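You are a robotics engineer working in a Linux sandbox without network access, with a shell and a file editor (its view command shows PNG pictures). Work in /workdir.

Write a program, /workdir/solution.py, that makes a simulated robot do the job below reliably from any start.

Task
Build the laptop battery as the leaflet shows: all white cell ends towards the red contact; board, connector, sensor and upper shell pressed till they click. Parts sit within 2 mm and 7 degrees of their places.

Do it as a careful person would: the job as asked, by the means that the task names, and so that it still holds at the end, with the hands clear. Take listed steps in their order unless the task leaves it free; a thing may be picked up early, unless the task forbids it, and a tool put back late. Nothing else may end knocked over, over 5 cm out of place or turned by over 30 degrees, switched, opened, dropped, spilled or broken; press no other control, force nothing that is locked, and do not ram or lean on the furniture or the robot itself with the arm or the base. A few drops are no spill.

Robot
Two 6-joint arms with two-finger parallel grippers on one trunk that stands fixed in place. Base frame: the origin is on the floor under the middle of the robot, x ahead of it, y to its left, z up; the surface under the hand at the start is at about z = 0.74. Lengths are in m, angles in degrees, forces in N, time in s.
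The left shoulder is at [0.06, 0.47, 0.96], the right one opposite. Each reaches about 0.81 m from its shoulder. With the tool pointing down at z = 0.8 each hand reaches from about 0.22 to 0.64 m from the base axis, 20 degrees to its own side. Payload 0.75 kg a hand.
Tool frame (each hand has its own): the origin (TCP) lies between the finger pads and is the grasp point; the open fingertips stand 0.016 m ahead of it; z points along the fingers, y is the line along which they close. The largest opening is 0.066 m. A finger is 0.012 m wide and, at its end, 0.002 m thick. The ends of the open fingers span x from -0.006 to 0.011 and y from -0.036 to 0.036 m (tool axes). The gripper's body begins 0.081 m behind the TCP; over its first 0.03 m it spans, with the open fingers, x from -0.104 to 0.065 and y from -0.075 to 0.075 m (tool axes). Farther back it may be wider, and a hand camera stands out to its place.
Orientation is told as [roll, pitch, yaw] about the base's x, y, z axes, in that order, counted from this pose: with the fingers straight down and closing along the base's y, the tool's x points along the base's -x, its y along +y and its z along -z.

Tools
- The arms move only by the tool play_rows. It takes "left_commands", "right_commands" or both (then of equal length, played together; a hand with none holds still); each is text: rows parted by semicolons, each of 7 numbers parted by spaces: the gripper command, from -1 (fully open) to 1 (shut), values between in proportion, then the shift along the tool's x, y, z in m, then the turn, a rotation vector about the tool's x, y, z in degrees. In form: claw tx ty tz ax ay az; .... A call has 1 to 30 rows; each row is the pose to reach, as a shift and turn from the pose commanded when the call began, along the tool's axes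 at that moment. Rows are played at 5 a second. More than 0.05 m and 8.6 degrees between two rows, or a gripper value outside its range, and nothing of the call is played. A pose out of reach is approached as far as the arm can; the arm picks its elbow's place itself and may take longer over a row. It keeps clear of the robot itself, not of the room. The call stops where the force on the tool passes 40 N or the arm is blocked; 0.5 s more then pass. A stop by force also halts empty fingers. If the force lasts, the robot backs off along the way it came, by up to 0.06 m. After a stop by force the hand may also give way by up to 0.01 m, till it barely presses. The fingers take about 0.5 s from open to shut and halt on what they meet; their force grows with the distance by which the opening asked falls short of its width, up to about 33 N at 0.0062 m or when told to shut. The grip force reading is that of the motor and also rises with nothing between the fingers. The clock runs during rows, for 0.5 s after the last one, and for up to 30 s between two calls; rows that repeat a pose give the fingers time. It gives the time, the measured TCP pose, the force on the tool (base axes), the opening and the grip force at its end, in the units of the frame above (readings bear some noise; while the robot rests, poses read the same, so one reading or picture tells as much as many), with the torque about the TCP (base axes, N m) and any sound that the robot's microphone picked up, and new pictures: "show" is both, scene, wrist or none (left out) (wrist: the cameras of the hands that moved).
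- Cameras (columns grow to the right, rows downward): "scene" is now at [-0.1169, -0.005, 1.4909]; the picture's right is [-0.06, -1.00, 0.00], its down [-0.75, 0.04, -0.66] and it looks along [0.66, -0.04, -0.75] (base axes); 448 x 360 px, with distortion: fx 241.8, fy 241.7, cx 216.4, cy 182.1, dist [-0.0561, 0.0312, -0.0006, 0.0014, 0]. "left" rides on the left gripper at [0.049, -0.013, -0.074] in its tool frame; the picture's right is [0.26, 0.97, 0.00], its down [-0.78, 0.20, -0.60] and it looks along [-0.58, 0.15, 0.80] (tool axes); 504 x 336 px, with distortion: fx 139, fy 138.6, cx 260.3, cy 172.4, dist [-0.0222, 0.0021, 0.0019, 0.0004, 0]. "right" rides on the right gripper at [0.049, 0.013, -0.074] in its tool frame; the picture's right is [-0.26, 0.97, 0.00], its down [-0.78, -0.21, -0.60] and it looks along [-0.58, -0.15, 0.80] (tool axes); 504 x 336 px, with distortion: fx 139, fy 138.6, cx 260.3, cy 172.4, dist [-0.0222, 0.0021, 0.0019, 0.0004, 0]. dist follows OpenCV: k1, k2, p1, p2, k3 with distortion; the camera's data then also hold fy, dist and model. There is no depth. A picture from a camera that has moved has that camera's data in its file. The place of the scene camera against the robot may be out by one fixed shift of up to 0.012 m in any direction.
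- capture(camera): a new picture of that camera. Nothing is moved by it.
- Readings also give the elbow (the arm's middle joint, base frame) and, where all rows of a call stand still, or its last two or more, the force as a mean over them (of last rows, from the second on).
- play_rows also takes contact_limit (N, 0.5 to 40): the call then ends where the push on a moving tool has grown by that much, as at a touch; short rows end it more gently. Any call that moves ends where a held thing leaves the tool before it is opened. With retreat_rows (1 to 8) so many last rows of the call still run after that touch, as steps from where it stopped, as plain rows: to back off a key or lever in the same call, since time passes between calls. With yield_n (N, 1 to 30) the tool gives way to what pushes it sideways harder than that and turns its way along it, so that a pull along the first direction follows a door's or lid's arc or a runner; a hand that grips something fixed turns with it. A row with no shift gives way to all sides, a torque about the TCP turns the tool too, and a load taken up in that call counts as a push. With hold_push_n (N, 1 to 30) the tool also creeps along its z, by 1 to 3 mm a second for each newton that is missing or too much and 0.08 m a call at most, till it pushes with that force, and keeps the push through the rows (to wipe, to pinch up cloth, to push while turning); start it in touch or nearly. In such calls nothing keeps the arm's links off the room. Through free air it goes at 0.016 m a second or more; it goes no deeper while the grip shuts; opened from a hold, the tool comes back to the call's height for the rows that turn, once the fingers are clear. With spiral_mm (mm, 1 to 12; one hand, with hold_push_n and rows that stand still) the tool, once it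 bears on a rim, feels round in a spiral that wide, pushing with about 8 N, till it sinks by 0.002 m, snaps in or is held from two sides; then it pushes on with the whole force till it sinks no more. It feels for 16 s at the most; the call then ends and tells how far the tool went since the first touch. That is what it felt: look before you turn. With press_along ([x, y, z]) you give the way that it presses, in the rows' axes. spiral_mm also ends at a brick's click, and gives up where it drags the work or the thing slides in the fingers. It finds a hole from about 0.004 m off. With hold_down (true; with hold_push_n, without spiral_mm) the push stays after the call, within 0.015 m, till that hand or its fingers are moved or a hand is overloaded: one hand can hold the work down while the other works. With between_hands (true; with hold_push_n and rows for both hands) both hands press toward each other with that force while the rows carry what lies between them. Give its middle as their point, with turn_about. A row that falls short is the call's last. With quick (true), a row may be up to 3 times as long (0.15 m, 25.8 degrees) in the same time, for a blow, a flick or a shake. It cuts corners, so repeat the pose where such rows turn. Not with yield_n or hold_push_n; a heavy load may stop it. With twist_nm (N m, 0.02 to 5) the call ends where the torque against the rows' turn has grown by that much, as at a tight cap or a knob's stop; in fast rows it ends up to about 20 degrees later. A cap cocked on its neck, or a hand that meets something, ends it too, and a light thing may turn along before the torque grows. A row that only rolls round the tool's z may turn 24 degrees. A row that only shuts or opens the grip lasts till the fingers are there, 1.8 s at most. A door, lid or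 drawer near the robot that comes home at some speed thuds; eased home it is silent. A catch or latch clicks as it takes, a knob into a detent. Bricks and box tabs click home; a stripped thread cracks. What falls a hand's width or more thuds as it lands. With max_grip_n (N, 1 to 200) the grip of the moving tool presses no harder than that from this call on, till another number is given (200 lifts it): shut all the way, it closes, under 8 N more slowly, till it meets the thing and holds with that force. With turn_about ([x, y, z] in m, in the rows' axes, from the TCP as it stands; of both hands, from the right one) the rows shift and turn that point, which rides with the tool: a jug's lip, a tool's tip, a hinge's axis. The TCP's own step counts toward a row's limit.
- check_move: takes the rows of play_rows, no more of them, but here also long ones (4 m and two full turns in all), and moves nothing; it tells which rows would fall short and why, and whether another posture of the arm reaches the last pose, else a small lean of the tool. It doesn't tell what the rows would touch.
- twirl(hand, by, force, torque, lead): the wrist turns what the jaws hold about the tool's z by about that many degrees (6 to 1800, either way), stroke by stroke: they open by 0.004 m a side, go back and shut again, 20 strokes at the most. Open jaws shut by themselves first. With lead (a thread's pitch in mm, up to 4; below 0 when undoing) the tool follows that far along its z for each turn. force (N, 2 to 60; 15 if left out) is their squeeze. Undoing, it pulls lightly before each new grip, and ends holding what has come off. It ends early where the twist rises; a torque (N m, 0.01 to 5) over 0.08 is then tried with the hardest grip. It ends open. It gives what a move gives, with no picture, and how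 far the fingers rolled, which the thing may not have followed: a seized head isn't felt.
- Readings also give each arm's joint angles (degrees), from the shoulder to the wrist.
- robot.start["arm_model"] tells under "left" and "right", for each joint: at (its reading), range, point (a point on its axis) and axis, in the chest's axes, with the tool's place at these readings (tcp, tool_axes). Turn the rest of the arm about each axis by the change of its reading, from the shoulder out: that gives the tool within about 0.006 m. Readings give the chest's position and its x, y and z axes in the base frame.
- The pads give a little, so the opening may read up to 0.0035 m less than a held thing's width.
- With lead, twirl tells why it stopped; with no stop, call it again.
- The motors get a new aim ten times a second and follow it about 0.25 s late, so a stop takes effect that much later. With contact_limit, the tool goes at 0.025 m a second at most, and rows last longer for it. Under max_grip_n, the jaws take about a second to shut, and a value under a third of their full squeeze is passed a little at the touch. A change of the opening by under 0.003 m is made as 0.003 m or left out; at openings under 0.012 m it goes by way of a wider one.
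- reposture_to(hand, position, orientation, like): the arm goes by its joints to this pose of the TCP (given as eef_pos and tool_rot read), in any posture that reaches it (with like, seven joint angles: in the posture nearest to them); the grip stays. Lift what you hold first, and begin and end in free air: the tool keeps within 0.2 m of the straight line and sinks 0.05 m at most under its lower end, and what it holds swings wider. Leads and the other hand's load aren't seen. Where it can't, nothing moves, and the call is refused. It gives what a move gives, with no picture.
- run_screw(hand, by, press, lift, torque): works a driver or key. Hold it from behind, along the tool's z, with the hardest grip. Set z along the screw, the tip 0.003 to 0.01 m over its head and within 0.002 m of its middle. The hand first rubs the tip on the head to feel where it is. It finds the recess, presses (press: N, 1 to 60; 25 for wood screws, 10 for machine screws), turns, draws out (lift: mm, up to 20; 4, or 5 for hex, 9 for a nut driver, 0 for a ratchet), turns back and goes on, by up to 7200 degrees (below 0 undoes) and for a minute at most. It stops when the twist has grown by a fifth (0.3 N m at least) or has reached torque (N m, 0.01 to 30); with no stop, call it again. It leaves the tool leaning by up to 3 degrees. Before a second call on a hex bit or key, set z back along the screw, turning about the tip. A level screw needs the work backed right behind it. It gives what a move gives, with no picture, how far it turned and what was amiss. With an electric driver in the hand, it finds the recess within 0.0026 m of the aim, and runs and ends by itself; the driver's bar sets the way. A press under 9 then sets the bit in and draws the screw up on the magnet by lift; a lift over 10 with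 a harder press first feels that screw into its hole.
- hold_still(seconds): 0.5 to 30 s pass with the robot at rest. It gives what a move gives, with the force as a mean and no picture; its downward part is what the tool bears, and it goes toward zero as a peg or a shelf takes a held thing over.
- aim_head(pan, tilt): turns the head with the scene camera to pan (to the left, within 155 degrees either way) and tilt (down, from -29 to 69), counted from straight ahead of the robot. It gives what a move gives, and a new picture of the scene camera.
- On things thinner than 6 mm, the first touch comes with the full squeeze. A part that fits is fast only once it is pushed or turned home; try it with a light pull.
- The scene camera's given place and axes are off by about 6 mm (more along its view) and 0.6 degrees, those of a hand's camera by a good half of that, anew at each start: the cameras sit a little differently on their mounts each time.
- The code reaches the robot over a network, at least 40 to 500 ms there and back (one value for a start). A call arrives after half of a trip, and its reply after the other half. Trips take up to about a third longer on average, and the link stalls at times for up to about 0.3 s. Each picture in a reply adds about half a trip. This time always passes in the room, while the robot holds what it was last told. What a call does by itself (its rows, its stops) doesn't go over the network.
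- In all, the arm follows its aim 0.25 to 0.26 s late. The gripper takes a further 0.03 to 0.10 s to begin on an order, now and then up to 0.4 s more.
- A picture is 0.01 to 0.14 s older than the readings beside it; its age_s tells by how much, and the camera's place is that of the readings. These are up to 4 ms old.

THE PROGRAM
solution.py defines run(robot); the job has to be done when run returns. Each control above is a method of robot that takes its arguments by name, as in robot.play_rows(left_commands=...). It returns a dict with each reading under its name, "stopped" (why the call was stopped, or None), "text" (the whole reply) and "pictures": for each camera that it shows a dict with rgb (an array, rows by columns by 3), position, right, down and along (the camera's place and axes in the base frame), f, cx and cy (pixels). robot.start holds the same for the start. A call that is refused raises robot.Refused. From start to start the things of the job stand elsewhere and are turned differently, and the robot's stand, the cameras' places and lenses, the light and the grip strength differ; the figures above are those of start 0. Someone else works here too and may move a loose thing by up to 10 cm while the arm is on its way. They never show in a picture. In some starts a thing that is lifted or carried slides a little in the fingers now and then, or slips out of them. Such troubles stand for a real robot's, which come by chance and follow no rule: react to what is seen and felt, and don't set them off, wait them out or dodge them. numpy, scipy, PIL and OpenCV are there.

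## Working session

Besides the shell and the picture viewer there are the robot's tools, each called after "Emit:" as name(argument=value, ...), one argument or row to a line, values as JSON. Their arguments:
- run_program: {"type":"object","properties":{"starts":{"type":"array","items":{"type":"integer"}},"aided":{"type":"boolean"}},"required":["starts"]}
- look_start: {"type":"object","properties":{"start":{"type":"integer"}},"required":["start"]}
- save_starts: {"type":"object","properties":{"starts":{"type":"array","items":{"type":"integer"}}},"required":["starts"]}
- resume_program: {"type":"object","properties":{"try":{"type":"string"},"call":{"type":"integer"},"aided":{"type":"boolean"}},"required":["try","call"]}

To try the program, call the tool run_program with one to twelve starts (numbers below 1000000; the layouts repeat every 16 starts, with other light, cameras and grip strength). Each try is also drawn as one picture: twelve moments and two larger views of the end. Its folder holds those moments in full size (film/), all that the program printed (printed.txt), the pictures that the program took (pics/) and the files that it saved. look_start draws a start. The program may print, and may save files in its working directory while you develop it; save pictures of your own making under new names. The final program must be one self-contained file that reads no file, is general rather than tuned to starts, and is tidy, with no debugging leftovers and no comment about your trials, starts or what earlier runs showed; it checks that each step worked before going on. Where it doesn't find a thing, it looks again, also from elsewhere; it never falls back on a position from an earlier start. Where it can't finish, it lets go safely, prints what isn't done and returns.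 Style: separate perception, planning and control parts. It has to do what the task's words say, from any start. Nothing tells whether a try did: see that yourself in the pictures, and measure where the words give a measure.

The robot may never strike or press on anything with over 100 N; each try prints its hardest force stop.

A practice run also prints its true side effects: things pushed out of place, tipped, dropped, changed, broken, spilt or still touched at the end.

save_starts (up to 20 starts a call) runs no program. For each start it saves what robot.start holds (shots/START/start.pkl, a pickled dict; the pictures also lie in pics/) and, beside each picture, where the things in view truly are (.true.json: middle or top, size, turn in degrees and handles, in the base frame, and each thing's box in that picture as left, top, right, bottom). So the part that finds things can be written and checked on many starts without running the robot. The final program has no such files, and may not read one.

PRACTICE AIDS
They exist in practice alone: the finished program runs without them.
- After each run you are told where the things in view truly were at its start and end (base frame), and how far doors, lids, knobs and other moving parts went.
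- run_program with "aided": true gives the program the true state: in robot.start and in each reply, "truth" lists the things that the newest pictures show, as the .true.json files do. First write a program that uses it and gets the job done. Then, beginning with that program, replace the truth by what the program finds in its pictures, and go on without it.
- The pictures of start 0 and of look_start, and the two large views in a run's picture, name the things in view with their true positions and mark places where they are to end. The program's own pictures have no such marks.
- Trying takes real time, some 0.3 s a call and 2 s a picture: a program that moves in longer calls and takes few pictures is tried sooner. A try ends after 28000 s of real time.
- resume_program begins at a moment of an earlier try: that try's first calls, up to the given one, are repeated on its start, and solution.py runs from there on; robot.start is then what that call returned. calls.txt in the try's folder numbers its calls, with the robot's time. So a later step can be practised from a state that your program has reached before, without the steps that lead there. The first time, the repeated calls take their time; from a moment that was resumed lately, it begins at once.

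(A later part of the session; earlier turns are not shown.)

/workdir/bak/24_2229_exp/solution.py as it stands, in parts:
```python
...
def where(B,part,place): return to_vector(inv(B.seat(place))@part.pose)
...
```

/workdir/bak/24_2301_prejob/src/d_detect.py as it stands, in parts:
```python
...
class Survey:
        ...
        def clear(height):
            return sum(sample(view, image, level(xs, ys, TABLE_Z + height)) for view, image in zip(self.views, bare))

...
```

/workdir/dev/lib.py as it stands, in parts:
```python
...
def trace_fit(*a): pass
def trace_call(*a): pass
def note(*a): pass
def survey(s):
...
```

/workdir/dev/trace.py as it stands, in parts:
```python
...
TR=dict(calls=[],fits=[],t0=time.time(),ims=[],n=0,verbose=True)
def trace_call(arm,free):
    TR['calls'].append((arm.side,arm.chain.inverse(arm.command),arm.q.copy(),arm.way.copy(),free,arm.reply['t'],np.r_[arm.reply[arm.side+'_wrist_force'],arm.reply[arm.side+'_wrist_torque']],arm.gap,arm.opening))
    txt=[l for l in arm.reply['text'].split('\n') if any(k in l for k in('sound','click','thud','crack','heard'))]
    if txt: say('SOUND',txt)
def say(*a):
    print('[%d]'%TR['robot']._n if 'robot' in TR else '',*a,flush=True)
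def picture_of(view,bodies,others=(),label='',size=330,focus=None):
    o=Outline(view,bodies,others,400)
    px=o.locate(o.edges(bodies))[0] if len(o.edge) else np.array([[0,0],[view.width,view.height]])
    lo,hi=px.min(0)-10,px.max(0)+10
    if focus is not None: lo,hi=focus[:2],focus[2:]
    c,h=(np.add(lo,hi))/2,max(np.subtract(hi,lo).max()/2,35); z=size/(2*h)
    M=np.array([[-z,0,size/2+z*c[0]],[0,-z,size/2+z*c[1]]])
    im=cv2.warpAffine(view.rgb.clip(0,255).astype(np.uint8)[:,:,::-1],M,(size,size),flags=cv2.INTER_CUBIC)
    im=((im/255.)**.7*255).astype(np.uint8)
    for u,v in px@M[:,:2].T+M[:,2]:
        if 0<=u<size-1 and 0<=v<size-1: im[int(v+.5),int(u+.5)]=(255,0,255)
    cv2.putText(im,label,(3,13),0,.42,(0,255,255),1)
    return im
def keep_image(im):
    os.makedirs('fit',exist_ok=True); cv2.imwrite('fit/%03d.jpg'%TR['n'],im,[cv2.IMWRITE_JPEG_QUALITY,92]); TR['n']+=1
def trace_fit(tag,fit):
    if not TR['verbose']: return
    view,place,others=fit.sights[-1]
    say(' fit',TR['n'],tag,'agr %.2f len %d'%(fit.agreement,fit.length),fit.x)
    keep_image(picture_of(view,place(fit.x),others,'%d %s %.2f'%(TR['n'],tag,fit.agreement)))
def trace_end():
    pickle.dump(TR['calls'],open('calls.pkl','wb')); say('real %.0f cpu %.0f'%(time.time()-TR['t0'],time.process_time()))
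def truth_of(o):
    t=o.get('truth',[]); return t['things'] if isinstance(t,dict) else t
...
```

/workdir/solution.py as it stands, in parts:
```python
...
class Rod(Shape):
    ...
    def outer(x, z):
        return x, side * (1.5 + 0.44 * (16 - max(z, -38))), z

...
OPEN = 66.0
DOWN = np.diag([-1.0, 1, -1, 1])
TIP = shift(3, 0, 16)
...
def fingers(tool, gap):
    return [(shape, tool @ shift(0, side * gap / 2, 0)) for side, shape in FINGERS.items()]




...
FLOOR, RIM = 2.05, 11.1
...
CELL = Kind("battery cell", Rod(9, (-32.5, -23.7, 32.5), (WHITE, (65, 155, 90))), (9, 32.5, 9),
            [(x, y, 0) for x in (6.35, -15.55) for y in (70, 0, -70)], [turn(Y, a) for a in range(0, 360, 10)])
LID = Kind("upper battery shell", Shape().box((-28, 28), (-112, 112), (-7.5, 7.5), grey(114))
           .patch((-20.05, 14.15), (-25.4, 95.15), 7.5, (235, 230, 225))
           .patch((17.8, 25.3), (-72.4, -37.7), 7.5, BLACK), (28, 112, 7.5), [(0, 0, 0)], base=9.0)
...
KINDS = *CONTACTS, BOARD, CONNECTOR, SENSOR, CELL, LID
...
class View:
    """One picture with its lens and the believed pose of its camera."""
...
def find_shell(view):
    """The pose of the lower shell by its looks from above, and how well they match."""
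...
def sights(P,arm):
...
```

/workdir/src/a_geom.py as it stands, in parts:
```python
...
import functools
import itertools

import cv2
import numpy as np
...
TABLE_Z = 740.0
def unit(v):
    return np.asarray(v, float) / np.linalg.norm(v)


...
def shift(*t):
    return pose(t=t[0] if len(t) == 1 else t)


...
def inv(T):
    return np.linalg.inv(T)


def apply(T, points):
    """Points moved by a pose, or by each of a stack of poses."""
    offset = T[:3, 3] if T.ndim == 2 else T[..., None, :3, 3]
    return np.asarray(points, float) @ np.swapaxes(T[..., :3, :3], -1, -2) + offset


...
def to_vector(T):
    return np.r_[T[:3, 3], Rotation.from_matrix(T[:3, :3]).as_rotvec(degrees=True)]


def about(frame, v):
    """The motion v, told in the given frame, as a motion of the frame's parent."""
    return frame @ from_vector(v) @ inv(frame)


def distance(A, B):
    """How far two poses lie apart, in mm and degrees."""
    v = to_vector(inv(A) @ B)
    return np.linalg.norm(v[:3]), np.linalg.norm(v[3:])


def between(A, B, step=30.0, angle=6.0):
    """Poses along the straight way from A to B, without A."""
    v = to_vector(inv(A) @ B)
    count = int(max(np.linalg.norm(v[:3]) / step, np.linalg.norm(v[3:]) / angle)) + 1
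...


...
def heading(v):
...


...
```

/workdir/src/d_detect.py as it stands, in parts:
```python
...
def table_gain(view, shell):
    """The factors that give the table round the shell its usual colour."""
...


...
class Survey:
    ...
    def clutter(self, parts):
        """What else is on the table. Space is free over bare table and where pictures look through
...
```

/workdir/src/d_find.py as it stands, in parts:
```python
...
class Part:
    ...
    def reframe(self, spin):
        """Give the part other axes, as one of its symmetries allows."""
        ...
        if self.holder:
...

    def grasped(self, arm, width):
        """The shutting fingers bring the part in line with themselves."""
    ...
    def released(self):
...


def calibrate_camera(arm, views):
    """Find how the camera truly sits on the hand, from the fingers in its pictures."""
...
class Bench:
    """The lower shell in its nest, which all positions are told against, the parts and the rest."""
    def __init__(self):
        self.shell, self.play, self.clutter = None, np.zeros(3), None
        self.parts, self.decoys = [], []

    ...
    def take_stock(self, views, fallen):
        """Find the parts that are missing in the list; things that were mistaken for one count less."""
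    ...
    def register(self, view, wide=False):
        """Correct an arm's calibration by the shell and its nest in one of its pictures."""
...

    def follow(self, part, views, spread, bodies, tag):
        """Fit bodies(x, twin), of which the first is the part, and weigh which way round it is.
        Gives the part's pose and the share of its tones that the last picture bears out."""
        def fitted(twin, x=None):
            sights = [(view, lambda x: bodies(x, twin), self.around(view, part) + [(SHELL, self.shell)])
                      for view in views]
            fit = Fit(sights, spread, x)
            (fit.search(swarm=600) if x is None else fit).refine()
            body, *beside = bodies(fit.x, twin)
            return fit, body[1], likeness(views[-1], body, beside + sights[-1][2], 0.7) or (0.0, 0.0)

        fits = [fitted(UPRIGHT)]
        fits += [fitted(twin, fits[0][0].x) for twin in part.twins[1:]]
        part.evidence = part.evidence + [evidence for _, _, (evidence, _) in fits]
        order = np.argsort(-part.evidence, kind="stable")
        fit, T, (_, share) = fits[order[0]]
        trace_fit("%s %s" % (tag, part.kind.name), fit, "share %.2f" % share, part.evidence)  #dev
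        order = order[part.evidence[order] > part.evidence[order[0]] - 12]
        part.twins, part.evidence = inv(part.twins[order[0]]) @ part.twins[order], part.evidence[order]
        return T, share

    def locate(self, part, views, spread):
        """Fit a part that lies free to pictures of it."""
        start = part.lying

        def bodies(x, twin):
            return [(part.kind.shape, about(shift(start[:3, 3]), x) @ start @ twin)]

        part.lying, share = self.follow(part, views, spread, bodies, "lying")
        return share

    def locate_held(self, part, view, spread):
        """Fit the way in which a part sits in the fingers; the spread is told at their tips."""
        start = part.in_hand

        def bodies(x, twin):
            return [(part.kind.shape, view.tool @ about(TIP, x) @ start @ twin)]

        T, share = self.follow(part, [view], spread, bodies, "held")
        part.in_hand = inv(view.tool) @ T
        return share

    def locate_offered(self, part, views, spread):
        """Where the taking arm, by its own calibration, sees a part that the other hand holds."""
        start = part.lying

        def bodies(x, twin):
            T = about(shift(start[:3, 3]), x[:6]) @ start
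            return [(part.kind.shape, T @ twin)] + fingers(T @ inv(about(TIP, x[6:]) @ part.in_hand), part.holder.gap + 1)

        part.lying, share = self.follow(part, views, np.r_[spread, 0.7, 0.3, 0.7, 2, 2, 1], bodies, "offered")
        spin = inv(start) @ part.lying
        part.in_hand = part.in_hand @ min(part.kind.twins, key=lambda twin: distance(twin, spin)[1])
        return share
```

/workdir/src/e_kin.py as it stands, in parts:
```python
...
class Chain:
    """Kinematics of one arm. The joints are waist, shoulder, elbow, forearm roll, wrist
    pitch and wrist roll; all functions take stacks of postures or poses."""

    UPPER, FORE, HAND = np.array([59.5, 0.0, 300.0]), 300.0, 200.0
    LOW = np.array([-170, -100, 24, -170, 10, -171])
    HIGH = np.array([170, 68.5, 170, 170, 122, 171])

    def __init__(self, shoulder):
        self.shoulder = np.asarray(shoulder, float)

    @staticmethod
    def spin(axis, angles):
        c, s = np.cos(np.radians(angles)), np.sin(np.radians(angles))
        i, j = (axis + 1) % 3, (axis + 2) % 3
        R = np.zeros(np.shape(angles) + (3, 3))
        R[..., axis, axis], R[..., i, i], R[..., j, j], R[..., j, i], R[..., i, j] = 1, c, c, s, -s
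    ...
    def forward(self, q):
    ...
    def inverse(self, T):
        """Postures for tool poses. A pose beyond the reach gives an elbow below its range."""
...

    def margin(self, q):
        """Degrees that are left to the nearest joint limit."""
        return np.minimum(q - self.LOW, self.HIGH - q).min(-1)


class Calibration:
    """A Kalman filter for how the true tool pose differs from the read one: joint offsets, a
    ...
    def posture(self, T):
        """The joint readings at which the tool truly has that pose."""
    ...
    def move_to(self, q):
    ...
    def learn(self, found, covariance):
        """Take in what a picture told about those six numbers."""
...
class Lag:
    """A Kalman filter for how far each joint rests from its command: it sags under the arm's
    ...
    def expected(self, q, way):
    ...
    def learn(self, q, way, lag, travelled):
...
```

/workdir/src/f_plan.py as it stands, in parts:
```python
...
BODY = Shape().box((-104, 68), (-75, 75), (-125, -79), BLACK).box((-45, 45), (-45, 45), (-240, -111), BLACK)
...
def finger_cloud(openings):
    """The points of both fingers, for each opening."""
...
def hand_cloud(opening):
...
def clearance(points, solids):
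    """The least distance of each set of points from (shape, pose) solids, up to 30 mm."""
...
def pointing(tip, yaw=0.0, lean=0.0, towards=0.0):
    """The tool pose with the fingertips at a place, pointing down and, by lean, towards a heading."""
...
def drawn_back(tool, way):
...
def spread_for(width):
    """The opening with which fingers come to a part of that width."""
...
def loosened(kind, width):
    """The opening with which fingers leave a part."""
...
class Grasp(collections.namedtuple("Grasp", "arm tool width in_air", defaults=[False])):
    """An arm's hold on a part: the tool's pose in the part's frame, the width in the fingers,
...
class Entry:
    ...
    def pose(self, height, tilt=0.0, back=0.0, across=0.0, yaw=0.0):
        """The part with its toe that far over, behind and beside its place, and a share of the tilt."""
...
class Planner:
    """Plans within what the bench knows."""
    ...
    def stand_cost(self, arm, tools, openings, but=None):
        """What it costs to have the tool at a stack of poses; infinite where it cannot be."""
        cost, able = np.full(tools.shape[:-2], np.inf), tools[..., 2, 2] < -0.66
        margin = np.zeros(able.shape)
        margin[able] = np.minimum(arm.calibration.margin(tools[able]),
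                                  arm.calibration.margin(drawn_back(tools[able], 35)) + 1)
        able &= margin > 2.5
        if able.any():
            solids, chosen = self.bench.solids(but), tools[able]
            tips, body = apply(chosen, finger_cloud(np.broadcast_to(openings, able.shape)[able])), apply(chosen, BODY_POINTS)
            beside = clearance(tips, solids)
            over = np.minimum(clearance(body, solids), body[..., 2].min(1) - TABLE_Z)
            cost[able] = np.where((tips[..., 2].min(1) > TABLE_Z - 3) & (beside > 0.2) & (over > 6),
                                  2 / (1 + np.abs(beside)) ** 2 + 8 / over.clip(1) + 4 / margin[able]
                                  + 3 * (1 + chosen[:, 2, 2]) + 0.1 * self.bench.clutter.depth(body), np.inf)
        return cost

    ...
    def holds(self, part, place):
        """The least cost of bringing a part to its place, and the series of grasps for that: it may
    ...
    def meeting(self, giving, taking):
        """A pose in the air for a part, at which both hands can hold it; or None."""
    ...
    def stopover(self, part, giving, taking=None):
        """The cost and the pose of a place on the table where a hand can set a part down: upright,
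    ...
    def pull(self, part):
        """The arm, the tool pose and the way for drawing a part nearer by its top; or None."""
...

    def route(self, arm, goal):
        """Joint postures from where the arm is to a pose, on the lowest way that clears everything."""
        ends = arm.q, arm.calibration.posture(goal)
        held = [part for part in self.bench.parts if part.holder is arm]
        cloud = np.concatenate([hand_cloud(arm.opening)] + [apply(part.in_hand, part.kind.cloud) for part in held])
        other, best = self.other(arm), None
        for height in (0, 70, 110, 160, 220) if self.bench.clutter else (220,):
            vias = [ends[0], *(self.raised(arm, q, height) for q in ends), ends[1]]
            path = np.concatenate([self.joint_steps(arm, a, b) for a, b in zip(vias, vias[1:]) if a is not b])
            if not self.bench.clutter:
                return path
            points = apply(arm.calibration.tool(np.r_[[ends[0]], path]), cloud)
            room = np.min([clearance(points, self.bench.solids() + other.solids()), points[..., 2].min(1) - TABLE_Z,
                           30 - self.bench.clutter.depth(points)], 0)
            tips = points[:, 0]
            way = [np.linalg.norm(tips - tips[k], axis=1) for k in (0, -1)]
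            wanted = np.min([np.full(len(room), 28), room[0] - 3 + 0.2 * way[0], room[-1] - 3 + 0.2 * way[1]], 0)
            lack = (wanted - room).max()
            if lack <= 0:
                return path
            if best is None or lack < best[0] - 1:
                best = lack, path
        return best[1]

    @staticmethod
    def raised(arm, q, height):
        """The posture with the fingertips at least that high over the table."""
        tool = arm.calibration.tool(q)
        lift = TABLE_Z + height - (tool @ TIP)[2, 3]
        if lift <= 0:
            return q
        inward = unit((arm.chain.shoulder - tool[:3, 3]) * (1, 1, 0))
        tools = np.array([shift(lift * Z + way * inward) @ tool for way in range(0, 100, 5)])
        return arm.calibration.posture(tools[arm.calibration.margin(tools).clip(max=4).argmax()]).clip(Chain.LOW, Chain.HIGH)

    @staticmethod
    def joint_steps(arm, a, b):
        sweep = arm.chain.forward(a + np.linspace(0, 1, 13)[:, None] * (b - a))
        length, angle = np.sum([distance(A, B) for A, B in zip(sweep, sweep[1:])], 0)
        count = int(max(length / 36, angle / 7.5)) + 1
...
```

```bash
cd /workdir && cat > src/g_arm.py <<'EOF'
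# ======================================================================================
# Control of one arm
# ======================================================================================

class Trouble(Exception):
    """A step did not go as planned."""


class Arm:
    """Moves one arm so that its tool truly gets where it is wanted, and takes its pictures."""

    def __init__(self, robot, side):
        self.robot, self.side, self.sign = robot, side, 1 if side == "left" else -1
        shoulder = np.add(robot.start["chest position"], robot.start["arm_model"][side]["point"][1])
        self.chain = Chain(1000 * shoulder)
        self.calibration, self.lag = Calibration(self.chain), Lag()
        self.way, self.opening, self.command = np.zeros(6), OPEN, None
        self.gain, self.clicks = 1.0, 0
        self.read(robot.start)
        self.mount = inv(self.told) @ View(robot.start["pictures"][side]).told

    def read(self, reply):
        turned = Rotation.from_euler("xyz", reply[self.side + "_tool_rot"], degrees=True).as_matrix()
        self.told = pose(turned, 1000 * np.array(reply[self.side + "_eef_pos"])) @ DOWN
        self.q = self.chain.inverse(self.told)
        self.gap = 1000 * reply[self.side + "_finger_gap"]
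        self.force = np.linalg.norm(reply[self.side + "_wrist_force"])
        self.calibration.move_to(self.q)
        self.reply = reply

    @property
    def tool(self):
        return self.calibration.tool(self.q)

    def solids(self):
        return fingers(self.tool, self.gap) + [(BODY, self.tool)]

    def anchor(self):
        """Rows count from the commanded pose, which is known only after a move to a given pose."""
        q = self.q + self.lag.expected(self.q, np.zeros(6))
        self.command, self.way = self.chain.forward(q.clip(Chain.LOW - 3, Chain.HIGH + 2)), np.zeros(6)
        angles = Rotation.from_matrix((self.command @ DOWN)[:3, :3]).as_euler("xyz", degrees=True)
        self.read(self.robot.reposture_to(hand=self.side, position=self.command[:3, 3] / 1000, orientation=angles,
                                          like=self.reply[self.side + "_joint angles"]))

    def commands(self, postures):
        """Commanded poses, near enough to each other, that make up for sag and friction."""
        poses, last = [self.command], self.q
        for q in postures:
            self.way = np.where(abs(q - last) > 0.04, np.sign(q - last), self.way)
            goal = np.clip(q + self.lag.expected(q, self.way), Chain.LOW - 3, Chain.HIGH + 2)
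            poses += between(poses[-1], self.chain.forward(goal), 48, 8.4)
            last = q
        return poses[1:]

    def run(self, postures, rest=1, free=True, show=False):
        """Pass through joint postures. In free air, the rest of the lag is learnt."""
        if self.command is None:
            self.anchor()
        start, poses = self.q, self.commands(postures)
        poses += [poses[-1] if poses else self.command] * (rest + show)
        while poses:
            steps = [to_vector(inv(self.command) @ T) for T in poses[:20]]
            rows = ";".join("%.4f %.6f %.6f %.6f %.4f %.4f %.4f" % (1 - 2 * self.opening / OPEN, *v[:3] / 1000, *v[3:])
                            for v in steps)
            self.command, poses = poses[len(steps) - 1], poses[len(steps):]
            extra = {"show": "wrist"} if show and not poses else {}
            reply = self.robot.play_rows(**{self.side + "_commands": rows}, **extra)
            self.read(reply)
            trace_call(self, free)  #dev
            self.clicks += bool(re.search("heard.*(snap|click)", reply["text"]))
            if reply["stopped"]:
                self.command = None
                raise Trouble("the %s arm was stopped" % self.side)
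        if free and len(postures):
            self.lag.learn(self.q, self.way, self.chain.inverse(self.command) - self.q, abs(self.q - start).max())
        return self.view() if show else None

    def view(self):
        picture = self.reply["pictures"].get(self.side) or self.robot.capture(camera=self.side)["pictures"][self.side]
        view = View(picture, self.gain)
        view.arm, view.q, view.gap = self, self.q, self.gap
        return self.place(view)

    def place(self, view):
        """Give one of this arm's pictures its pose, by what is now known of the arm."""
        self.calibration.move_to(view.q)
        view.tool = self.calibration.tool(view.q)
        view.pose = view.tool @ self.mount
        return view

    def move(self, goal, step=30.0, **how):
        return self.run(self.calibration.posture(np.array(between(self.tool, goal, step))), **how)

    def bear(self, goal, force, rows=2, **how):
        """Aim for a pose and, as far as something is in the way, push on it with a force."""
        q = self.calibration.posture(goal)
        start = self.q if self.command is None else self.chain.inverse(self.command) - self.lag.expected(self.q, self.way)
        end = q + self.chain.give(q, force)
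        return self.run(start + np.linspace(0, 1, rows + 1)[1:, None] * (end - start), free=False, **how)

    def relax(self):
        """Stay in place and push on nothing."""
        self.way = np.zeros(6)
        self.run([self.q], free=False)

    def miss(self, goal, point=TIP):
        """From where a point of the tool is to where it would be at the goal."""
        return (goal @ point)[:3, 3] - (self.tool @ point)[:3, 3]

    def settle(self, goal, tolerance=0.8, point=TIP, tries=4):
        """The joints stick and slip, so a pose is approached again until it is met."""
        for _ in range(tries):
            if np.linalg.norm(self.miss(goal, point) / tolerance) < 1:
                return
            self.move(goal)

    def grip(self, opening, rest=3, show=False):
        self.opening = opening
        return self.run([], rest, show=show)
EOF
python3 - <<'EOF'
p='/workdir/src/e_kin.py'; s=open(p).read()
s=s.replace('''    HIGH = np.array([170, 68.5, 170, 170, 122, 171])
''','''    HIGH = np.array([170, 68.5, 170, 170, 122, 171])
    STIFFNESS = np.array([0.75, 4.6, 4.0, 0.18, 0.65, 0.18])  # N m for each degree
''')
s=s.replace('''    def margin(self, q):
        """Degrees that''','''    def give(self, q, force):
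        """How far the joints give way when the fingertips push with a force."""
        tips = (self.forward(q + 0.01 * np.r_[np.zeros((1, 6)), np.eye(6)]) @ TIP)[:, :3, 3]
        return (tips[1:] - tips[0]) / np.radians(0.01) / 1000 @ force / self.STIFFNESS

    def margin(self, q):
        """Degrees that''')
open(p,'w').write(s)
p='/workdir/src/a_geom.py'; s=open(p).read()
s=s.replace("import itertools\n","import itertools\nimport re\n"); open(p,'w').write(s)
p='/workdir/src/d_find.py'; s=open(p).read()
s=s.replace('''        part.evidence = part.evidence + [evidence for _, _, (evidence, _) in fits]
        order = np.argsort(-part.evidence, kind="stable")
        fit, T, (_, share) = fits[order[0]]
        trace_fit("%s %s" % (tag, part.kind.name), fit, "share %.2f" % share, part.evidence)  #dev
        order = order[part.evidence[order] > part.evidence[order[0]] - 12]
        part.twins, part.evidence = inv(part.twins[order[0]]) @ part.twins[order], part.evidence[order]
        return T, share
''','''        evidence = part.evidence + [evidence for _, _, (evidence, _) in fits]
        order = np.argsort(-evidence, kind="stable")
        fit, T, (_, share) = fits[order[0]]
        trace_fit("%s %s" % (tag, part.kind.name), fit, "share %.2f" % share, evidence - evidence.max())  #dev
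        if share < least:
            return None
        order = order[evidence[order] > evidence.max() - 12]
        part.twins, part.evidence = inv(part.twins[order[0]]) @ part.twins[order], evidence[order]
        return T
''')
s=s.replace('''    def follow(self, part, views, spread, bodies, tag):
        """Fit bodies(x, twin), of which the first is the part, and weigh which way round it is.
        Gives the part's pose and the share of its tones that the last picture bears out."""''','''    def follow(self, part, views, spread, bodies, tag, least=0.25):
        """Fit bodies(x, twin), of which the first is the part, and weigh which way round it is.
        Gives the part's pose, or None if the last picture does not bear it out."""''')
s=s.replace('''        part.lying, share = self.follow(part, views, spread, bodies, "lying")
        return share
''','''        T = self.follow(part, views, spread, bodies, "lying")
        part.lying = start if T is None else T
        return T is not None
''')
s=s.replace('''        T, share = self.follow(part, [view], spread, bodies, "held")
        part.in_hand = inv(view.tool) @ T
        return share
''','''        part.in_hand = inv(view.tool) @ self.follow(part, [view], spread, bodies, "held", -np.inf)
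''')
s=s.replace('''        part.lying, share = self.follow(part, views, np.r_[spread, 0.7, 0.3, 0.7, 2, 2, 1], bodies, "offered")
        spin = inv(start) @ part.lying
        part.in_hand = part.in_hand @ min(part.kind.twins, key=lambda twin: distance(twin, spin)[1])
        return share
''','''        T = self.follow(part, views, np.r_[spread, 0.7, 0.3, 0.7, 2, 2, 1], bodies, "offered")
        if T is not None:
            part.lying = T
            part.in_hand = part.in_hand @ min(part.kind.twins, key=lambda twin: distance(start @ twin, T)[1])
        return T is not None

    def lose(self, part):
        """Strike a part from the list: it is not where it was thought to be."""
        self.last_seen = part.pose[:3, 3]
        self.decoys += [] if part.holder else [(part.kind, part.lying)]
        self.parts.remove(part)
        part.holder = None

    def offset(self, part, place):
        """How far the ends of a part are from where they belong: aside, along and up."""
        seat = self.seat(place)
        ends = np.outer((-1, 1), part.kind.half[1] * Y)
        offsets = [apply(inv(seat) @ part.pose @ spin, ends) - ends for spin in part.kind.alike[:2]]
        return min(offsets, key=np.linalg.norm)
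''')
s=s.replace("self.parts, self.decoys = [], []","self.parts, self.decoys, self.last_seen = [], [], None")
open(p,'w').write(s)
EOF
cat > src/h_handle.py <<'EOF'
# ======================================================================================
# Control: looking round, and handling parts
# ======================================================================================

class Rig:
    """Both arms and the bench, with the moves through free air and the looks at the table."""

    def __init__(self, robot):
        self.robot, self.bench = robot, Bench()
        self.arms = [Arm(robot, "left"), Arm(robot, "right")]
        self.planner = Planner(self.bench, self.arms)

    def travel(self, arm, goal, **how):
        return arm.run(self.planner.route(arm, goal), **how)

    def park(self, arm):
        goal = pointing([300, 380 * arm.sign, 1000], -30 * arm.sign)
        if distance(arm.tool, goal)[0] > 40:
            self.travel(arm, goal)

    def make_way(self, arm):
        self.park(self.planner.other(arm))

    def scene(self):
        return View(self.robot.capture(camera="scene")["pictures"]["scene"])

    def get_ready(self):
        """Find the lower shell, learn how the hands and their cameras truly sit, and find the parts."""
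        bench = self.bench
        for arm in self.arms:
            self.park(arm)
        scene = self.scene()
        score, bench.shell = find_shell(scene)
        for pan in 0, 25, -25:
            if score < 0.6:
                scene = View(self.robot.aim_head(pan=pan, tilt=52)["pictures"]["scene"])
                score, bench.shell = find_shell(scene)
        if score < 0.6:
            raise Trouble("the lower shell is not to be seen")
        scene.rgb *= table_gain(scene, bench.shell)
        views = []
        for arm in self.arms:
            wide = self.look_over(arm)
            arm.gain = np.median([table_gain(view, bench.shell) for view in wide], 0)
            for view in wide:
                view.rgb *= arm.gain
            views += wide + self.calibrate(arm)
            self.park(arm)
        bench.take_stock([view.arm.place(view) for view in views] + [scene], False)

    def look_over(self, arm):
        spots = (320, 400), (480, 400), (470, 170), (320, 90)
        return [self.travel(arm, pointing([x, y * arm.sign, 950]), show=True) for x, y in spots]

    def calibrate(self, arm):
        views = []
        for seed in range(3):
            fresh = []
            for goal, opening in zip(self.planner.sights(arm, seed), (OPEN, OPEN, 36, OPEN, 36)):
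                arm.opening = opening
                fresh.append(arm.move(goal, show=True) if False else self.travel(arm, goal, show=True))
            calibrate_camera(arm, fresh[:4])
            views += fresh
            missed = [view for k, view in enumerate(fresh) if not self.bench.register(view, k < 3)]
            if sum(not self.bench.register(view) for view in missed) <= 1:
                note("calibrated", arm.side, arm.calibration.x[:15])  #dev
                return views
        raise Trouble("the %s hand's camera does not make out the lower shell" % arm.side)

    def search(self):
        """Look the table over again, and more closely where a part was last seen."""
        bench, views = self.bench, []
        for arm in self.arms:
            self.make_way(arm)
            arm.opening = OPEN
            for goal in self.planner.closer_sights(arm, bench.last_seen) if bench.last_seen is not None else ():
                views.append(self.travel(arm, goal, show=True))
            views += self.look_over(arm)
        self.park(arm)
        scene = self.scene()
        scene.rgb *= table_gain(scene, bench.shell)
        bench.take_stock(views + [scene], True)


class Handler:
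    """Picks parts up, passes them on and sets them down. A step ends early, with nothing amiss,
    where a closer look shows that it has to be planned anew."""

    ROUGH, NEAR = np.array([6, 6, 4, 5, 5, 7.0]), np.array([2, 2, 2, 1.5, 1.5, 2])
    SLIPPED, STEADY = np.array([2, 0.4, 2, 3, 7, 1.5]), np.array([0.7, 0.2, 0.7, 1.5, 2, 0.7])

    def __init__(self, rig):
        self.rig, self.bench, self.planner = rig, rig.bench, rig.planner

    def watch(self, part, view, spread=SLIPPED):
        """See that a part is still in the hand, and how."""
        if part.holder.gap < 0.45 * part.width:
            raise Trouble("the %s has slipped out" % part.kind.name)
        self.bench.locate_held(part, view, spread)

    def sight(self, part, views, spread):
        if not self.bench.locate(part, views, spread):
            self.bench.lose(part)
            raise Trouble("the %s is not where it was seen" % part.kind.name)

    def close_on(self, part, grasp):
        """The last of the way to a part, and the grip."""
        arm, goal = grasp.arm, part.lying @ grasp.tool
        arm.settle(drawn_back(goal, 11), 1.0)
        arm.move(goal, 5, free=False)
        arm.settle(goal, 1.2, tries=2)
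        note("at the grasp", arm.side, arm.miss(goal))  #dev
        if np.linalg.norm(arm.miss(goal)) > 4:
            raise Trouble("the fingers do not get to the %s" % part.kind.name)
        arm.grip(0, 5)
        note("gap %.1f of %.1f" % (arm.gap, grasp.width))  #dev
        if not max(0.45 * grasp.width, grasp.width - 4) < arm.gap < grasp.width + 2:
            raise Trouble("the fingers have not got the %s" % part.kind.name)
        part.grasped(arm, grasp.width)

    def pick(self, part, grasp):
        arm, planned = grasp.arm, part.lying
        self.rig.make_way(arm)
        arm.opening = max(spread_for(grasp.width), 30)
        views = [self.rig.travel(arm, drawn_back(planned @ grasp.tool, 45), show=True)]
        self.sight(part, views, self.ROUGH)
        tips = apply(part.lying @ grasp.tool, finger_cloud(arm.opening))
        for other in self.bench.parts:
            if other is not part and clearance(tips, [(other.kind.solid, other.lying)]) < 8:
                self.bench.locate(other, views, self.ROUGH / 2)
        goal = part.lying @ grasp.tool
        if distance(planned, part.lying)[1] > 25 or np.isinf(
                self.planner.stand_cost(arm, goal[None], spread_for(grasp.width), part)[0]):
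            return
        arm.opening, planned = spread_for(grasp.width), part.lying
        views.append(arm.move(drawn_back(goal, 15), 15, show=True))
        self.sight(part, views, self.NEAR)
        if distance(planned, part.lying)[1] > 25:
            return
        part.failed.append(part.lying @ grasp.tool)
        self.close_on(part, grasp)
        part.failed.clear()
        self.watch(part, arm.move(shift(0, 0, 24) @ arm.tool, 8, show=True))

    def hand_over(self, part, giving, taking):
        giver, taker, planned = giving.arm, taking.arm, part.in_hand
        self.rig.park(taker)
        self.watch(part, self.rig.travel(giver, self.planner.meeting(giving, taking) @ giving.tool, show=True))
        if np.greater(distance(planned, part.in_hand), (3, 8)).any():
            return
        part.lying, taker.opening = part.pose, max(spread_for(taking.width), 30)
        self.rig.travel(taker, drawn_back(part.lying @ taking.tool, 70))
        views = []
        for way, spread in (38, [4, 4, 4, 2, 2, 2]), (13, [2, 2, 2, 1.5, 1.5, 1.5]):
            views.append(taker.move(drawn_back(part.lying @ taking.tool, way), 15, show=True))
            if not self.bench.locate_offered(part, views, spread):
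                raise Trouble("the %s is not to be seen in the other hand" % part.kind.name)
            if distance(planned, part.in_hand)[1] > 45:
                return taker.move(drawn_back(taker.tool, 60))
            taker.opening = spread_for(taking.width)
        self.close_on(part, taking)
        giver.grip(spread_for(giving.width))
        giver.move(drawn_back(giver.tool, 55), 12)
        self.rig.park(giver)
        self.watch(part, taker.grip(0, 0, show=True))

    def let_go(self, part):
        """Open the fingers, draw them off and see where the part stays."""
        arm = part.holder
        arm.relax()
        part.released()
        arm.grip(loosened(part.kind, part.width))
        arm.move(drawn_back(arm.tool, 12), 4, free=False)
        arm.opening = max(arm.opening, 30)
        return arm.move(drawn_back(arm.tool, 16), 8, show=True)

    def set_down(self, part, taking=None):
        arm = part.holder
        spot = self.planner.stopover(part, Grasp(arm, inv(part.in_hand), part.width), taking)[1]
        if spot is None:
            raise Trouble("there is no room for the %s" % part.kind.name)
        self.rig.make_way(arm)
        self.watch(part, self.rig.travel(arm, shift(0, 0, 22) @ spot @ inv(part.in_hand), show=True))
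        spot = min((spot @ twin for twin in part.kind.twins), key=lambda T: distance(T, part.pose)[1])
        arm.move(shift(0, 0, 4) @ spot @ inv(part.in_hand), 8)
        arm.move(shift(0, 0, -1.5) @ spot @ inv(part.in_hand), 2, free=False)
        self.sight(part, [self.let_go(part)], self.NEAR)

    def touch(self, arm, tool):
        """Bring shut fingertips down on something, and give the pose in which they bear on it."""
        arm.settle(shift(0, 0, 7) @ tool, 1.0)
        for depth in 1.5, 4, 7:
            arm.move(shift(0, 0, -depth) @ tool, 3, free=False)
            if arm.miss(shift(0, 0, -depth) @ tool)[2] < -1.2:
                break
        return arm.tool

    def lift_off(self, arm):
        arm.relax()
        arm.move(shift(0, 0, 14) @ arm.tool, 5, free=False)
        arm.opening = 36
        return arm.move(drawn_back(arm.tool, 20), 10, show=True)

    def pull_nearer(self, part):
        plan = self.planner.pull(part)
        if not plan:
            self.bench.lose(part)
            raise Trouble("the %s is out of reach" % part.kind.name)
        arm, tool, way = plan
        self.rig.make_way(arm)
        on_part, planned, arm.opening = inv(part.lying) @ tool, part.lying, 36
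        self.sight(part, [self.rig.travel(arm, drawn_back(tool, 35), show=True)], self.ROUGH)
        if distance(planned, part.lying)[1] > 25:
            return
        arm.opening = 0
        start = self.touch(arm, part.lying @ on_part)
        arm.bear(start, -3 * Z)
        arm.bear(shift(way) @ start, -3 * Z + 1.5 * unit(way), 12)
        part.lying = shift(-arm.miss(start) * (1, 1, 0)) @ part.lying
        self.sight(part, [self.lift_off(arm)], 1.5 * self.ROUGH)
EOF
cat > src/i_fit.py <<'EOF'
# ======================================================================================
# Control: putting parts into the lower shell
# ======================================================================================

class Fitter(Handler):
    """The joints are too soft and sticky to hit a slot exactly. So one corner of a part goes in
    first, with room to spare, and is then pushed against the slot's end, which guides the rest."""

    SPARE = 2.5

    def check(self, part, view, spread=Handler.STEADY):
        self.bench.register(view)
        self.watch(part, view, spread)

    def put_in(self, part, place):
        arm, kind = part.holder, part.kind
        self.rig.make_way(arm)
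        _, spin, entry = self.planner.entry(part, place)
        part.reframe(spin)
        planned = part.in_hand
        if kind is LID:
            return self.put_on(part, place)

        def tool(*where, **how):
            return entry.pose(*where, **how) @ inv(part.in_hand)

        self.check(part, self.rig.travel(arm, tool(kind.mouth + 20, 1, self.SPARE), show=True), self.SLIPPED)
        if np.greater(distance(planned, part.in_hand), (3, 8)).any():
            return
        self.lead_toe(part, entry, tool)
        if self.lower_heel(part, entry, tool) and kind is not CELL:
            self.work_down(part, entry, tool)
            if kind.clicks and np.abs(self.bench.offset(part, place)).max() < 3:
                part.clicked = self.press(arm, -self.bench.shell[:3, 0])
        view = self.let_go(part)
        if kind is CELL and np.abs(self.bench.offset(part, place)).max() < 13:
            part.lying = self.bench.seat(place) @ shift(0, 0, 2)
        self.review(part, place, view)

    def lead_toe(self, part, entry, tool):
        """Dip the toe into the slot, aiming anew as long as it lands on the rim."""
        arm, top, deep = part.holder, max(part.kind.mouth, RIM - FLOOR), part.kind.mouth - entry.rise
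        for across in 0, 0, 0.6, -0.6, 0, 1.2, -1.2:
            self.check(part, arm.move(tool(top + 5, 1, self.SPARE, across), 6, show=True))
            tolerance = 1.2 - 0.6 * np.abs(entry.aside)
            arm.settle(tool(top + 3, 1, self.SPARE, across), tolerance, part.in_hand @ entry.toe)
            note("hover", entry.state(part.pose))  #dev
            arm.move(tool(deep - 0.7, 1, self.SPARE, across), 2.5, free=False)
            note("dip", entry.state(part.pose), "wanted %.1f" % deep)  #dev
            if entry.state(part.pose).toe < deep + 1.9:
                return
        raise Trouble("the %s does not find its slot" % part.kind.name)

    def lower_heel(self, part, entry, tool):
        """Push the toe against the slot's end and let the heel down."""
        arm, deep = part.holder, part.kind.mouth - entry.rise
        for force in 1.0, 1.8, 2.8:
            arm.bear(tool(deep + 1.2, 1), force * entry.ahead, 3)
            note("slide", entry.state(part.pose))  #dev
            if not -3 < entry.state(part.pose).back < 1.2 and force < 2.5:
                continue
            arm.bear(tool(deep - 1, 0.6), force * entry.ahead)
            note("heel", entry.state(part.pose))  #dev
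            if entry.state(part.pose).heel < part.kind.mouth - 1.2:
                arm.bear(tool(entry.last), 0.4 * entry.ahead, 3)
                note("level", entry.state(part.pose))  #dev
                return True
        return False

    def work_down(self, part, entry, tool):
        """Rock a part under a light push till it is down."""
        arm = part.holder
        for amount in 0, 1, 1.5, 2, 2.5:
            for along, across in ((1, 1), (-1, -1), (1, -1), (-1, 1)) if amount else ():
                push = amount * (0.5 * along * entry.ahead + 0.3 * across * entry.aside)
                arm.bear(tool(0, yaw=along * across * amount * 15 / part.kind.half[1]), push - 2.5 * Z, rest=0)
            self.check(part, arm.bear(tool(0), -2.5 * Z, show=True))
            state = entry.state(part.pose)
            note("down", state)  #dev
            if max(state.toe, state.heel) < (2.2 if part.kind.clicks else 1.0):
                return

    def press(self, arm, inward, most=26):
        """Press down harder and harder till something clicks. A slight slant keeps the shell from tipping."""
        start, clicks = arm.tool, arm.clicks
        for force in range(6, most + 1, 2):
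            arm.bear(start, force * (0.08 * inward - Z), 1)
            note("press", force, "reads %.0f" % arm.force, -arm.miss(start))  #dev
            if arm.clicks > clicks or arm.force > 33 or np.linalg.norm(arm.miss(start)) > 7:
                break
        return arm.clicks > clicks

    def review(self, part, place, view):
        """See whether a part that has been let go sits in its place."""
        self.bench.register(view)
        self.sight(part, [view], [1, 1, 2.5, 3, 3, 2])
        offset = self.bench.offset(part, place)
        note("review", part.kind.name, offset.ravel(), part.clicked)  #dev
        if np.abs(offset).max() < (2.5 if part.clicked else 1.5) and part.clicked == part.kind.clicks:
            part.place = place

    def is_started(self, part, place):
        """Whether a loose part is in its slot, but not home."""
        offset = self.bench.offset(part, place)
        return np.abs(offset[:, :2]).max() < 2.5 and offset[:, 2].max() < part.kind.mouth - 1.5

    def press_home(self, part, place):
        """Press with the fingertips on a part that is in its slot."""
        bench, kind = self.bench, part.kind
        heights = bench.offset(part, place)[:, 2]
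        along = 0.5 * kind.half[1] * np.clip(heights[1] - heights[0], -1, 1)
        across = heading(part.lying[:3, 1]) - 90

        def point():
            return apply(part.lying, along * Y) + kind.half[2] * Z

        cost, arm, tool = self.planner.touch([point()], part, (across, across + 180))
        if np.isinf(cost):
            raise Trouble("the %s cannot be pressed" % kind.name)
        self.rig.make_way(arm)
        tool, arm.opening = shift(-point()) @ tool, 36
        view = self.rig.travel(arm, drawn_back(shift(point()) @ tool, 25), show=True)
        bench.register(view)
        bench.locate(part, [view], self.NEAR / 2)
        arm.opening = 0
        self.touch(arm, shift(point()) @ tool)
        part.clicked |= self.press(arm, -bench.shell[:3, 0], 26 if kind.clicks else 8) and kind.clicks
        part.lying = shift((bench.seat(place)[2, 3] - part.lying[2, 3]) / 2 * Z) @ part.lying
        self.review(part, place, self.lift_off(arm))

    def put_on(self, lid, place):
        """Hook a front corner of the upper shell over the lip, draw it up to the lip, and fold it down."""
        arm, seat, planned = lid.holder, self.bench.seat(place), lid.in_hand
        end = 1 if (inv(lid.in_hand) @ TIP)[1, 3] > 0 else -1
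        corners = LID.half * [(-1, end, -1), (-1, -end, -1), (1, end, -1), (1, -end, -1)]
        inward = seat[:3, 0] - end * seat[:3, 1]

        def tool(height, out=(0, 0), tilt=0.0, roll=0.0):
            tipped = about(shift(corners[0]), [0, 0, 0, -end * tilt, -roll, 0])
            return seat @ shift(-out[0], end * out[1], height) @ tipped @ inv(lid.in_hand)

        def state():
            return apply(inv(seat) @ lid.pose, corners) - corners

        self.check(lid, self.rig.travel(arm, tool(26, (65, 0)), show=True), self.SLIPPED)
        if np.greater(distance(planned, lid.in_hand), (5, 8)).any():
            return
        arm.move(tool(22), 15)
        arm.settle(tool(20, (0, 0), 0.7, 4), 1.0)
        arm.move(tool(6, (0.5, 0.5), 0.7, 4), 4)
        for out in (1, 1), (1, 1), (2, 2), (0.3, 2), (2, 0.3):
            arm.move(tool(4.5, out, 0.7, 4), 3, free=False)
            arm.settle(tool(4, out, 0.7, 4), 0.8)
            note("lid hover", state().ravel())  #dev
            arm.bear(tool(-1, out, 0.7, 4), -1.0 * Z, 3)
            note("lid corner", state().ravel())  #dev
            arm.bear(tool(0, (0, 0), 0.7, 4), 1.5 * inward - 1.5 * Z, 3)
            note("lid drawn", state().ravel())  #dev
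            arm.bear(tool(0, (0, 0), 0, 4), 1.5 * inward - 2 * Z, 2)
            note("lid edge", state().ravel())  #dev
            arm.bear(tool(0), 1.0 * inward - 3 * Z, 4)
            note("lid folded", state().ravel())  #dev
            self.check(lid, arm.bear(tool(0), -4 * Z, show=True))
            note("lid seen", state().ravel())  #dev
            lid.clicked = self.press(arm, 0 * X)
            note("lid pressed", state().ravel())  #dev
            if lid.clicked:
                break
            arm.relax()
        self.review(lid, place, self.let_go(lid))
EOF
cat > src/j_job.py <<'EOF'
# ======================================================================================
# The job
# ======================================================================================

class Job:
    """Takes the steps of the leaflet in their order, each till its part is seen in place."""

    MOVES, SEARCHES, DEAR = 24, 4, 12.0

    def __init__(self, robot):
        self.rig = Rig(robot)
        self.bench, self.planner, self.hands = self.rig.bench, self.rig.planner, Fitter(self.rig)
        self.steps = [(kind, place) for kind in KINDS for place in kind.places]

    def done(self, place):
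        return any(part.place is place for part in self.bench.parts)

    def loose(self, kind):
        return [part for part in self.bench.parts if part.kind is kind and part.place is None]

    def fill(self, kind, place):
        searches = pulls = presses = 0
        for _ in range(self.MOVES):
            try:
                parts = self.loose(kind)
                held = [part for part in parts if part.holder]
                started = [part for part in parts if not part.holder and self.hands.is_started(part, place)]
                if not parts:
                    searches += 1
                    if searches > self.SEARCHES:
                        return
                    self.rig.search()
                elif started and presses < 3:
                    presses += 1
                    self.hands.press_home(started[0], place)
                else:
                    near = [part for part in parts if np.abs(self.bench.offset(part, place)).max() < 40]
                    plans = [(*self.planner.holds(part, place), part) for part in held or near or parts]
                    cost, series, part = min(plans, key=lambda plan: plan[0])
                    note("plan", kind.name, "%.1f" % cost, series and [(g.arm.side, g.in_air) for g in series], part.pose[:3, 3])  #dev
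                    if not held and (series is None or cost > self.DEAR and pulls < 2 and kind is not CELL):
                        pulls += 1
                        self.hands.pull_nearer(part)
                    else:
                        self.advance(part, place, series)
            except Trouble as trouble:
                note("TROUBLE", trouble)  #dev
                self.recover()
            if self.done(place):
                return

    def advance(self, part, place, series):
        if not part.holder:
            self.hands.pick(part, series[0])
        elif series is None:
            self.hands.set_down(part)
        elif len(series) == 1:
            self.hands.put_in(part, place)
        elif series[1].in_air:
            self.hands.hand_over(part, *series[:2])
        else:
            self.hands.set_down(part, series[1])

    def recover(self):
        """After trouble: notice what has been dropped, and get the hands clear of things."""
        for arm in self.rig.arms:
            for part in [part for part in self.bench.parts if part.holder is arm]:
                if arm.gap < 0.45 * part.width:
                    self.bench.lose(part)
            try:
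                if any(part.holder is arm for part in self.bench.parts):
                    arm.move(shift(0, 0, 20) @ arm.tool, 5, free=False)
                elif distance(arm.tool, self.rig.parked(arm))[0] > 40:
                    arm.grip(min(arm.gap + 8, OPEN) if arm.gap > 1 and arm.opening == 0 else arm.opening)
                    arm.move(drawn_back(arm.tool, 40), 8, free=False)
            except Trouble:
                pass

    def work(self):
        self.rig.get_ready()
        for kind, place in self.steps:
            trace_step(self, kind, place)  #dev
            self.fill(kind, place)
            if not self.done(place):
                note("GAVE UP", kind.name); self.clear_away(); continue  #dev
                raise Trouble("the %s could not be fitted" % kind.name)

    def clear_away(self):
        """Set down what is still held, and take the hands away."""
        for _ in range(3):
            try:
                for part in [part for part in self.bench.parts if part.holder]:
                    self.hands.set_down(part)
                for arm in self.rig.arms:
                    self.rig.park(arm)
                return
            except Trouble:
                self.recover()


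def run(robot):
    job = Job(robot)
    trace_start(job)  #dev
    try:
        job.work()
    except Trouble as trouble:
        print("Stopped: %s." % trouble)
    job.clear_away()
    left = [kind.name for kind, place in job.steps if not job.done(place)]
    print("Not done: %s." % ", ".join(left) if left else "The battery is built.")
    trace_end()  #dev
EOF
python3 - <<'EOF'
p='/workdir/src/h_handle.py'; s=open(p).read()
s=s.replace('''    def park(self, arm):
        goal = pointing([300, 380 * arm.sign, 1000], -30 * arm.sign)
        if distance(arm.tool, goal)[0] > 40:
            self.travel(arm, goal)
''','''    @staticmethod
    def parked(arm):
        return pointing([300, 380 * arm.sign, 1000], -30 * arm.sign)

    def park(self, arm):
        if distance(arm.tool, self.parked(arm))[0] > 40:
            self.travel(arm, self.parked(arm))
''').replace("arm.move(goal, show=True) if False else ","")
open(p,'w').write(s)
p='/workdir/src/f_plan.py'; s=open(p).read()
s=s.replace('''    def route(self, arm, goal):''','''    def sights(self, arm, seed):
        """Five poses from which a hand sees much of the lower shell, in postures as unlike as may be."""
        chance, shell = np.random.default_rng(seed), self.bench.shell
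        tools = np.array([pointing(shell[:3, 3] + (x, arm.sign * y, z), *angles) for x, y, z, *angles in
                          chance.uniform((-90, 0, 55, -180, 0, -180), (30, 170, 90, 180, 30, 180), (2000, 6))])
        tools = tools[np.isfinite(self.stand_cost(arm, tools, OPEN))]
        seen = apply(inv(tools) @ shell, [(x, y, 10) for x in (-25, 25) for y in np.linspace(-110, 110, 12)])
        seen = ((abs(seen[..., 0] - 57) < 53) & (abs(seen[..., 1]) < 130)).sum(1)
        tools = tools[seen >= np.percentile(seen, 70)]
        q = arm.calibration.posture(tools) * [2, 2, 1, 2, 2, 0.6]
        chosen = [abs(q[:, 3:] - [0, 140, 0]).sum(1).argmin()]
        for _ in range(4):
            chosen.append(np.linalg.norm(q[:, None] - q[chosen], axis=2).min(1).argmax())
        return tools[sorted(chosen, key=lambda k: q[k, 5])]

    def closer_sights(self, arm, spot):
        """Up to three poses, low and well apart, from which a hand sees the table round a spot."""
        chance, spot, chosen = np.random.default_rng(len(self.bench.decoys)), np.r_[spot[:2], TABLE_Z], []
        tools = np.array([pointing(spot + offset, *angles) for offset, angles in zip(
            chance.uniform((-110, -110, 70), (70, 110, 120), (1000, 3)), chance.uniform((-180, 0, -180), (180, 30, 180), (1000, 3)))])
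        aim = apply(inv(tools), spot[None])[:, 0]
        cost = (self.stand_cost(arm, tools, OPEN) + np.hypot(aim[:, 0] - 55, aim[:, 1]) / 20
                + self.bench.clutter.depth(apply(tools, hand_cloud(OPEN))) + abs(arm.calibration.posture(tools)[:, 5]) / 90)
        while len(chosen) < 3 and cost.min() < 9:
            chosen.append(tools[cost.argmin()])
            cost[np.linalg.norm(tools[:, :2, 3] - chosen[-1][:2, 3], axis=1) < 70] = np.inf
        return chosen

    def route(self, arm, goal):''')
s=s.replace('''        for height in (0, 70, 110, 160, 220) if self.bench.clutter else (220,):
            vias''','''        for height in (0, 70, 110, 160, 220) if self.bench.clutter else (100,):
            vias''')
s=s.replace("+ 0.1 * self.bench.clutter.depth(body), np.inf)","+ 0.1 * depth, np.inf)")
s=s.replace("            cost[able] = np.where((tips[..., 2].min(1)","            depth = self.bench.clutter.depth(body) if self.bench.clutter else 0\n            cost[able] = np.where((tips[..., 2].min(1)")
open(p,'w').write(s)
p='/workdir/dev/trace.py'; s=open(p).read()
i=s.index('def trace_call'); j=s.index('def picture_of')
s=s[:i]+'''def trace_call(arm,free):
    TR['calls'].append((arm.side,arm.chain.inverse(arm.command),arm.q.copy(),arm.way.copy(),free,arm.reply['t'],np.r_[arm.reply[arm.side+'_wrist_force'],arm.reply[arm.side+'_wrist_torque']],arm.gap,arm.opening))
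    TR['t']=arm.reply['t']
    txt=[l for l in arm.reply['text'].split('\\n') if any(k in l for k in('sound','click','thud','crack','heard'))]
    if txt: note('SOUND',txt)
    if arm.reply['stopped']: note('STOPPED',str(arm.reply['stopped'])[:160].replace('\\n',' '))
    if truth_of(arm.reply): TR['truth']=truth_of(arm.reply)
def fmt(a):
    if hasattr(a,'_fields'): return ' '.join('%s %.1f'%x for x in zip(a._fields,a))
    if isinstance(a,np.ndarray): return '['+' '.join('%.1f'%x for x in a.ravel())+']'
    if isinstance(a,list) and a and isinstance(a[0],tuple): return ' '.join('('+','.join(str(x) if not isinstance(x,(float,np.floating)) else '%g'%round(float(x),2) for x in t)+')' for t in a)
    return str(a)
def note(*a):
    with open('log.txt','a') as f: print('[%d %.0f]'%(TR['robot']._n,TR.get('t',0)),*map(fmt,a),file=f)
def trace_start(job):
    TR['robot']=job.rig.robot; TR['job']=job
    if 'dev_start' in globals(): dev_start(job)
def state_of(job):
    B=job.bench
    return dict(n=TR['robot']._n,shell=B.shell,play=B.play,clutter=B.clutter.__dict__,
        parts=[dict(p.__dict__,kind=KINDS.index(p.kind),holder=None,place=None if p.place is None else [q is p.place for q in p.kind.places].index(True)) for p in B.parts],
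        arms=[dict(cal=(a.calibration.x,a.calibration.P,a.calibration.q),lag=(a.lag.x,a.lag.P),mount=a.mount,gain=a.gain,way=a.way,opening=a.opening,command=a.command) for a in job.rig.arms])
def trace_step(job,kind,place):
    k=[p is place for _,p in job.steps].index(True); note('=== STEP',k,kind.name,'cpu %.0f'%time.process_time())
    os.makedirs('st',exist_ok=True); pickle.dump(state_of(job),open('st/%d.pkl'%k,'wb'))
'''+s[j:]
s=s.replace('''def trace_fit(tag,fit):''','''def trace_fit(tag,fit,*more):''').replace('''say(' fit',TR['n'],tag,'agr %.2f len %d'%(fit.agreement,fit.length),fit.x)''','''note(' fit',TR['n'],tag,'agr %.2f len %d'%(fit.agreement,fit.length),fit.x[:6],*more)''').replace("say('real","note('real")
open(p,'w').write(s)
EOF
sed -i 's/^def note(\*a): pass/def note(*a): pass/' dev/lib.py; dev/build; python3 -m pyflakes solution.py 2>&1 | head; wc -l solution.py
```

```text
python3.13: No module named pyflakes
2209 solution.py
```

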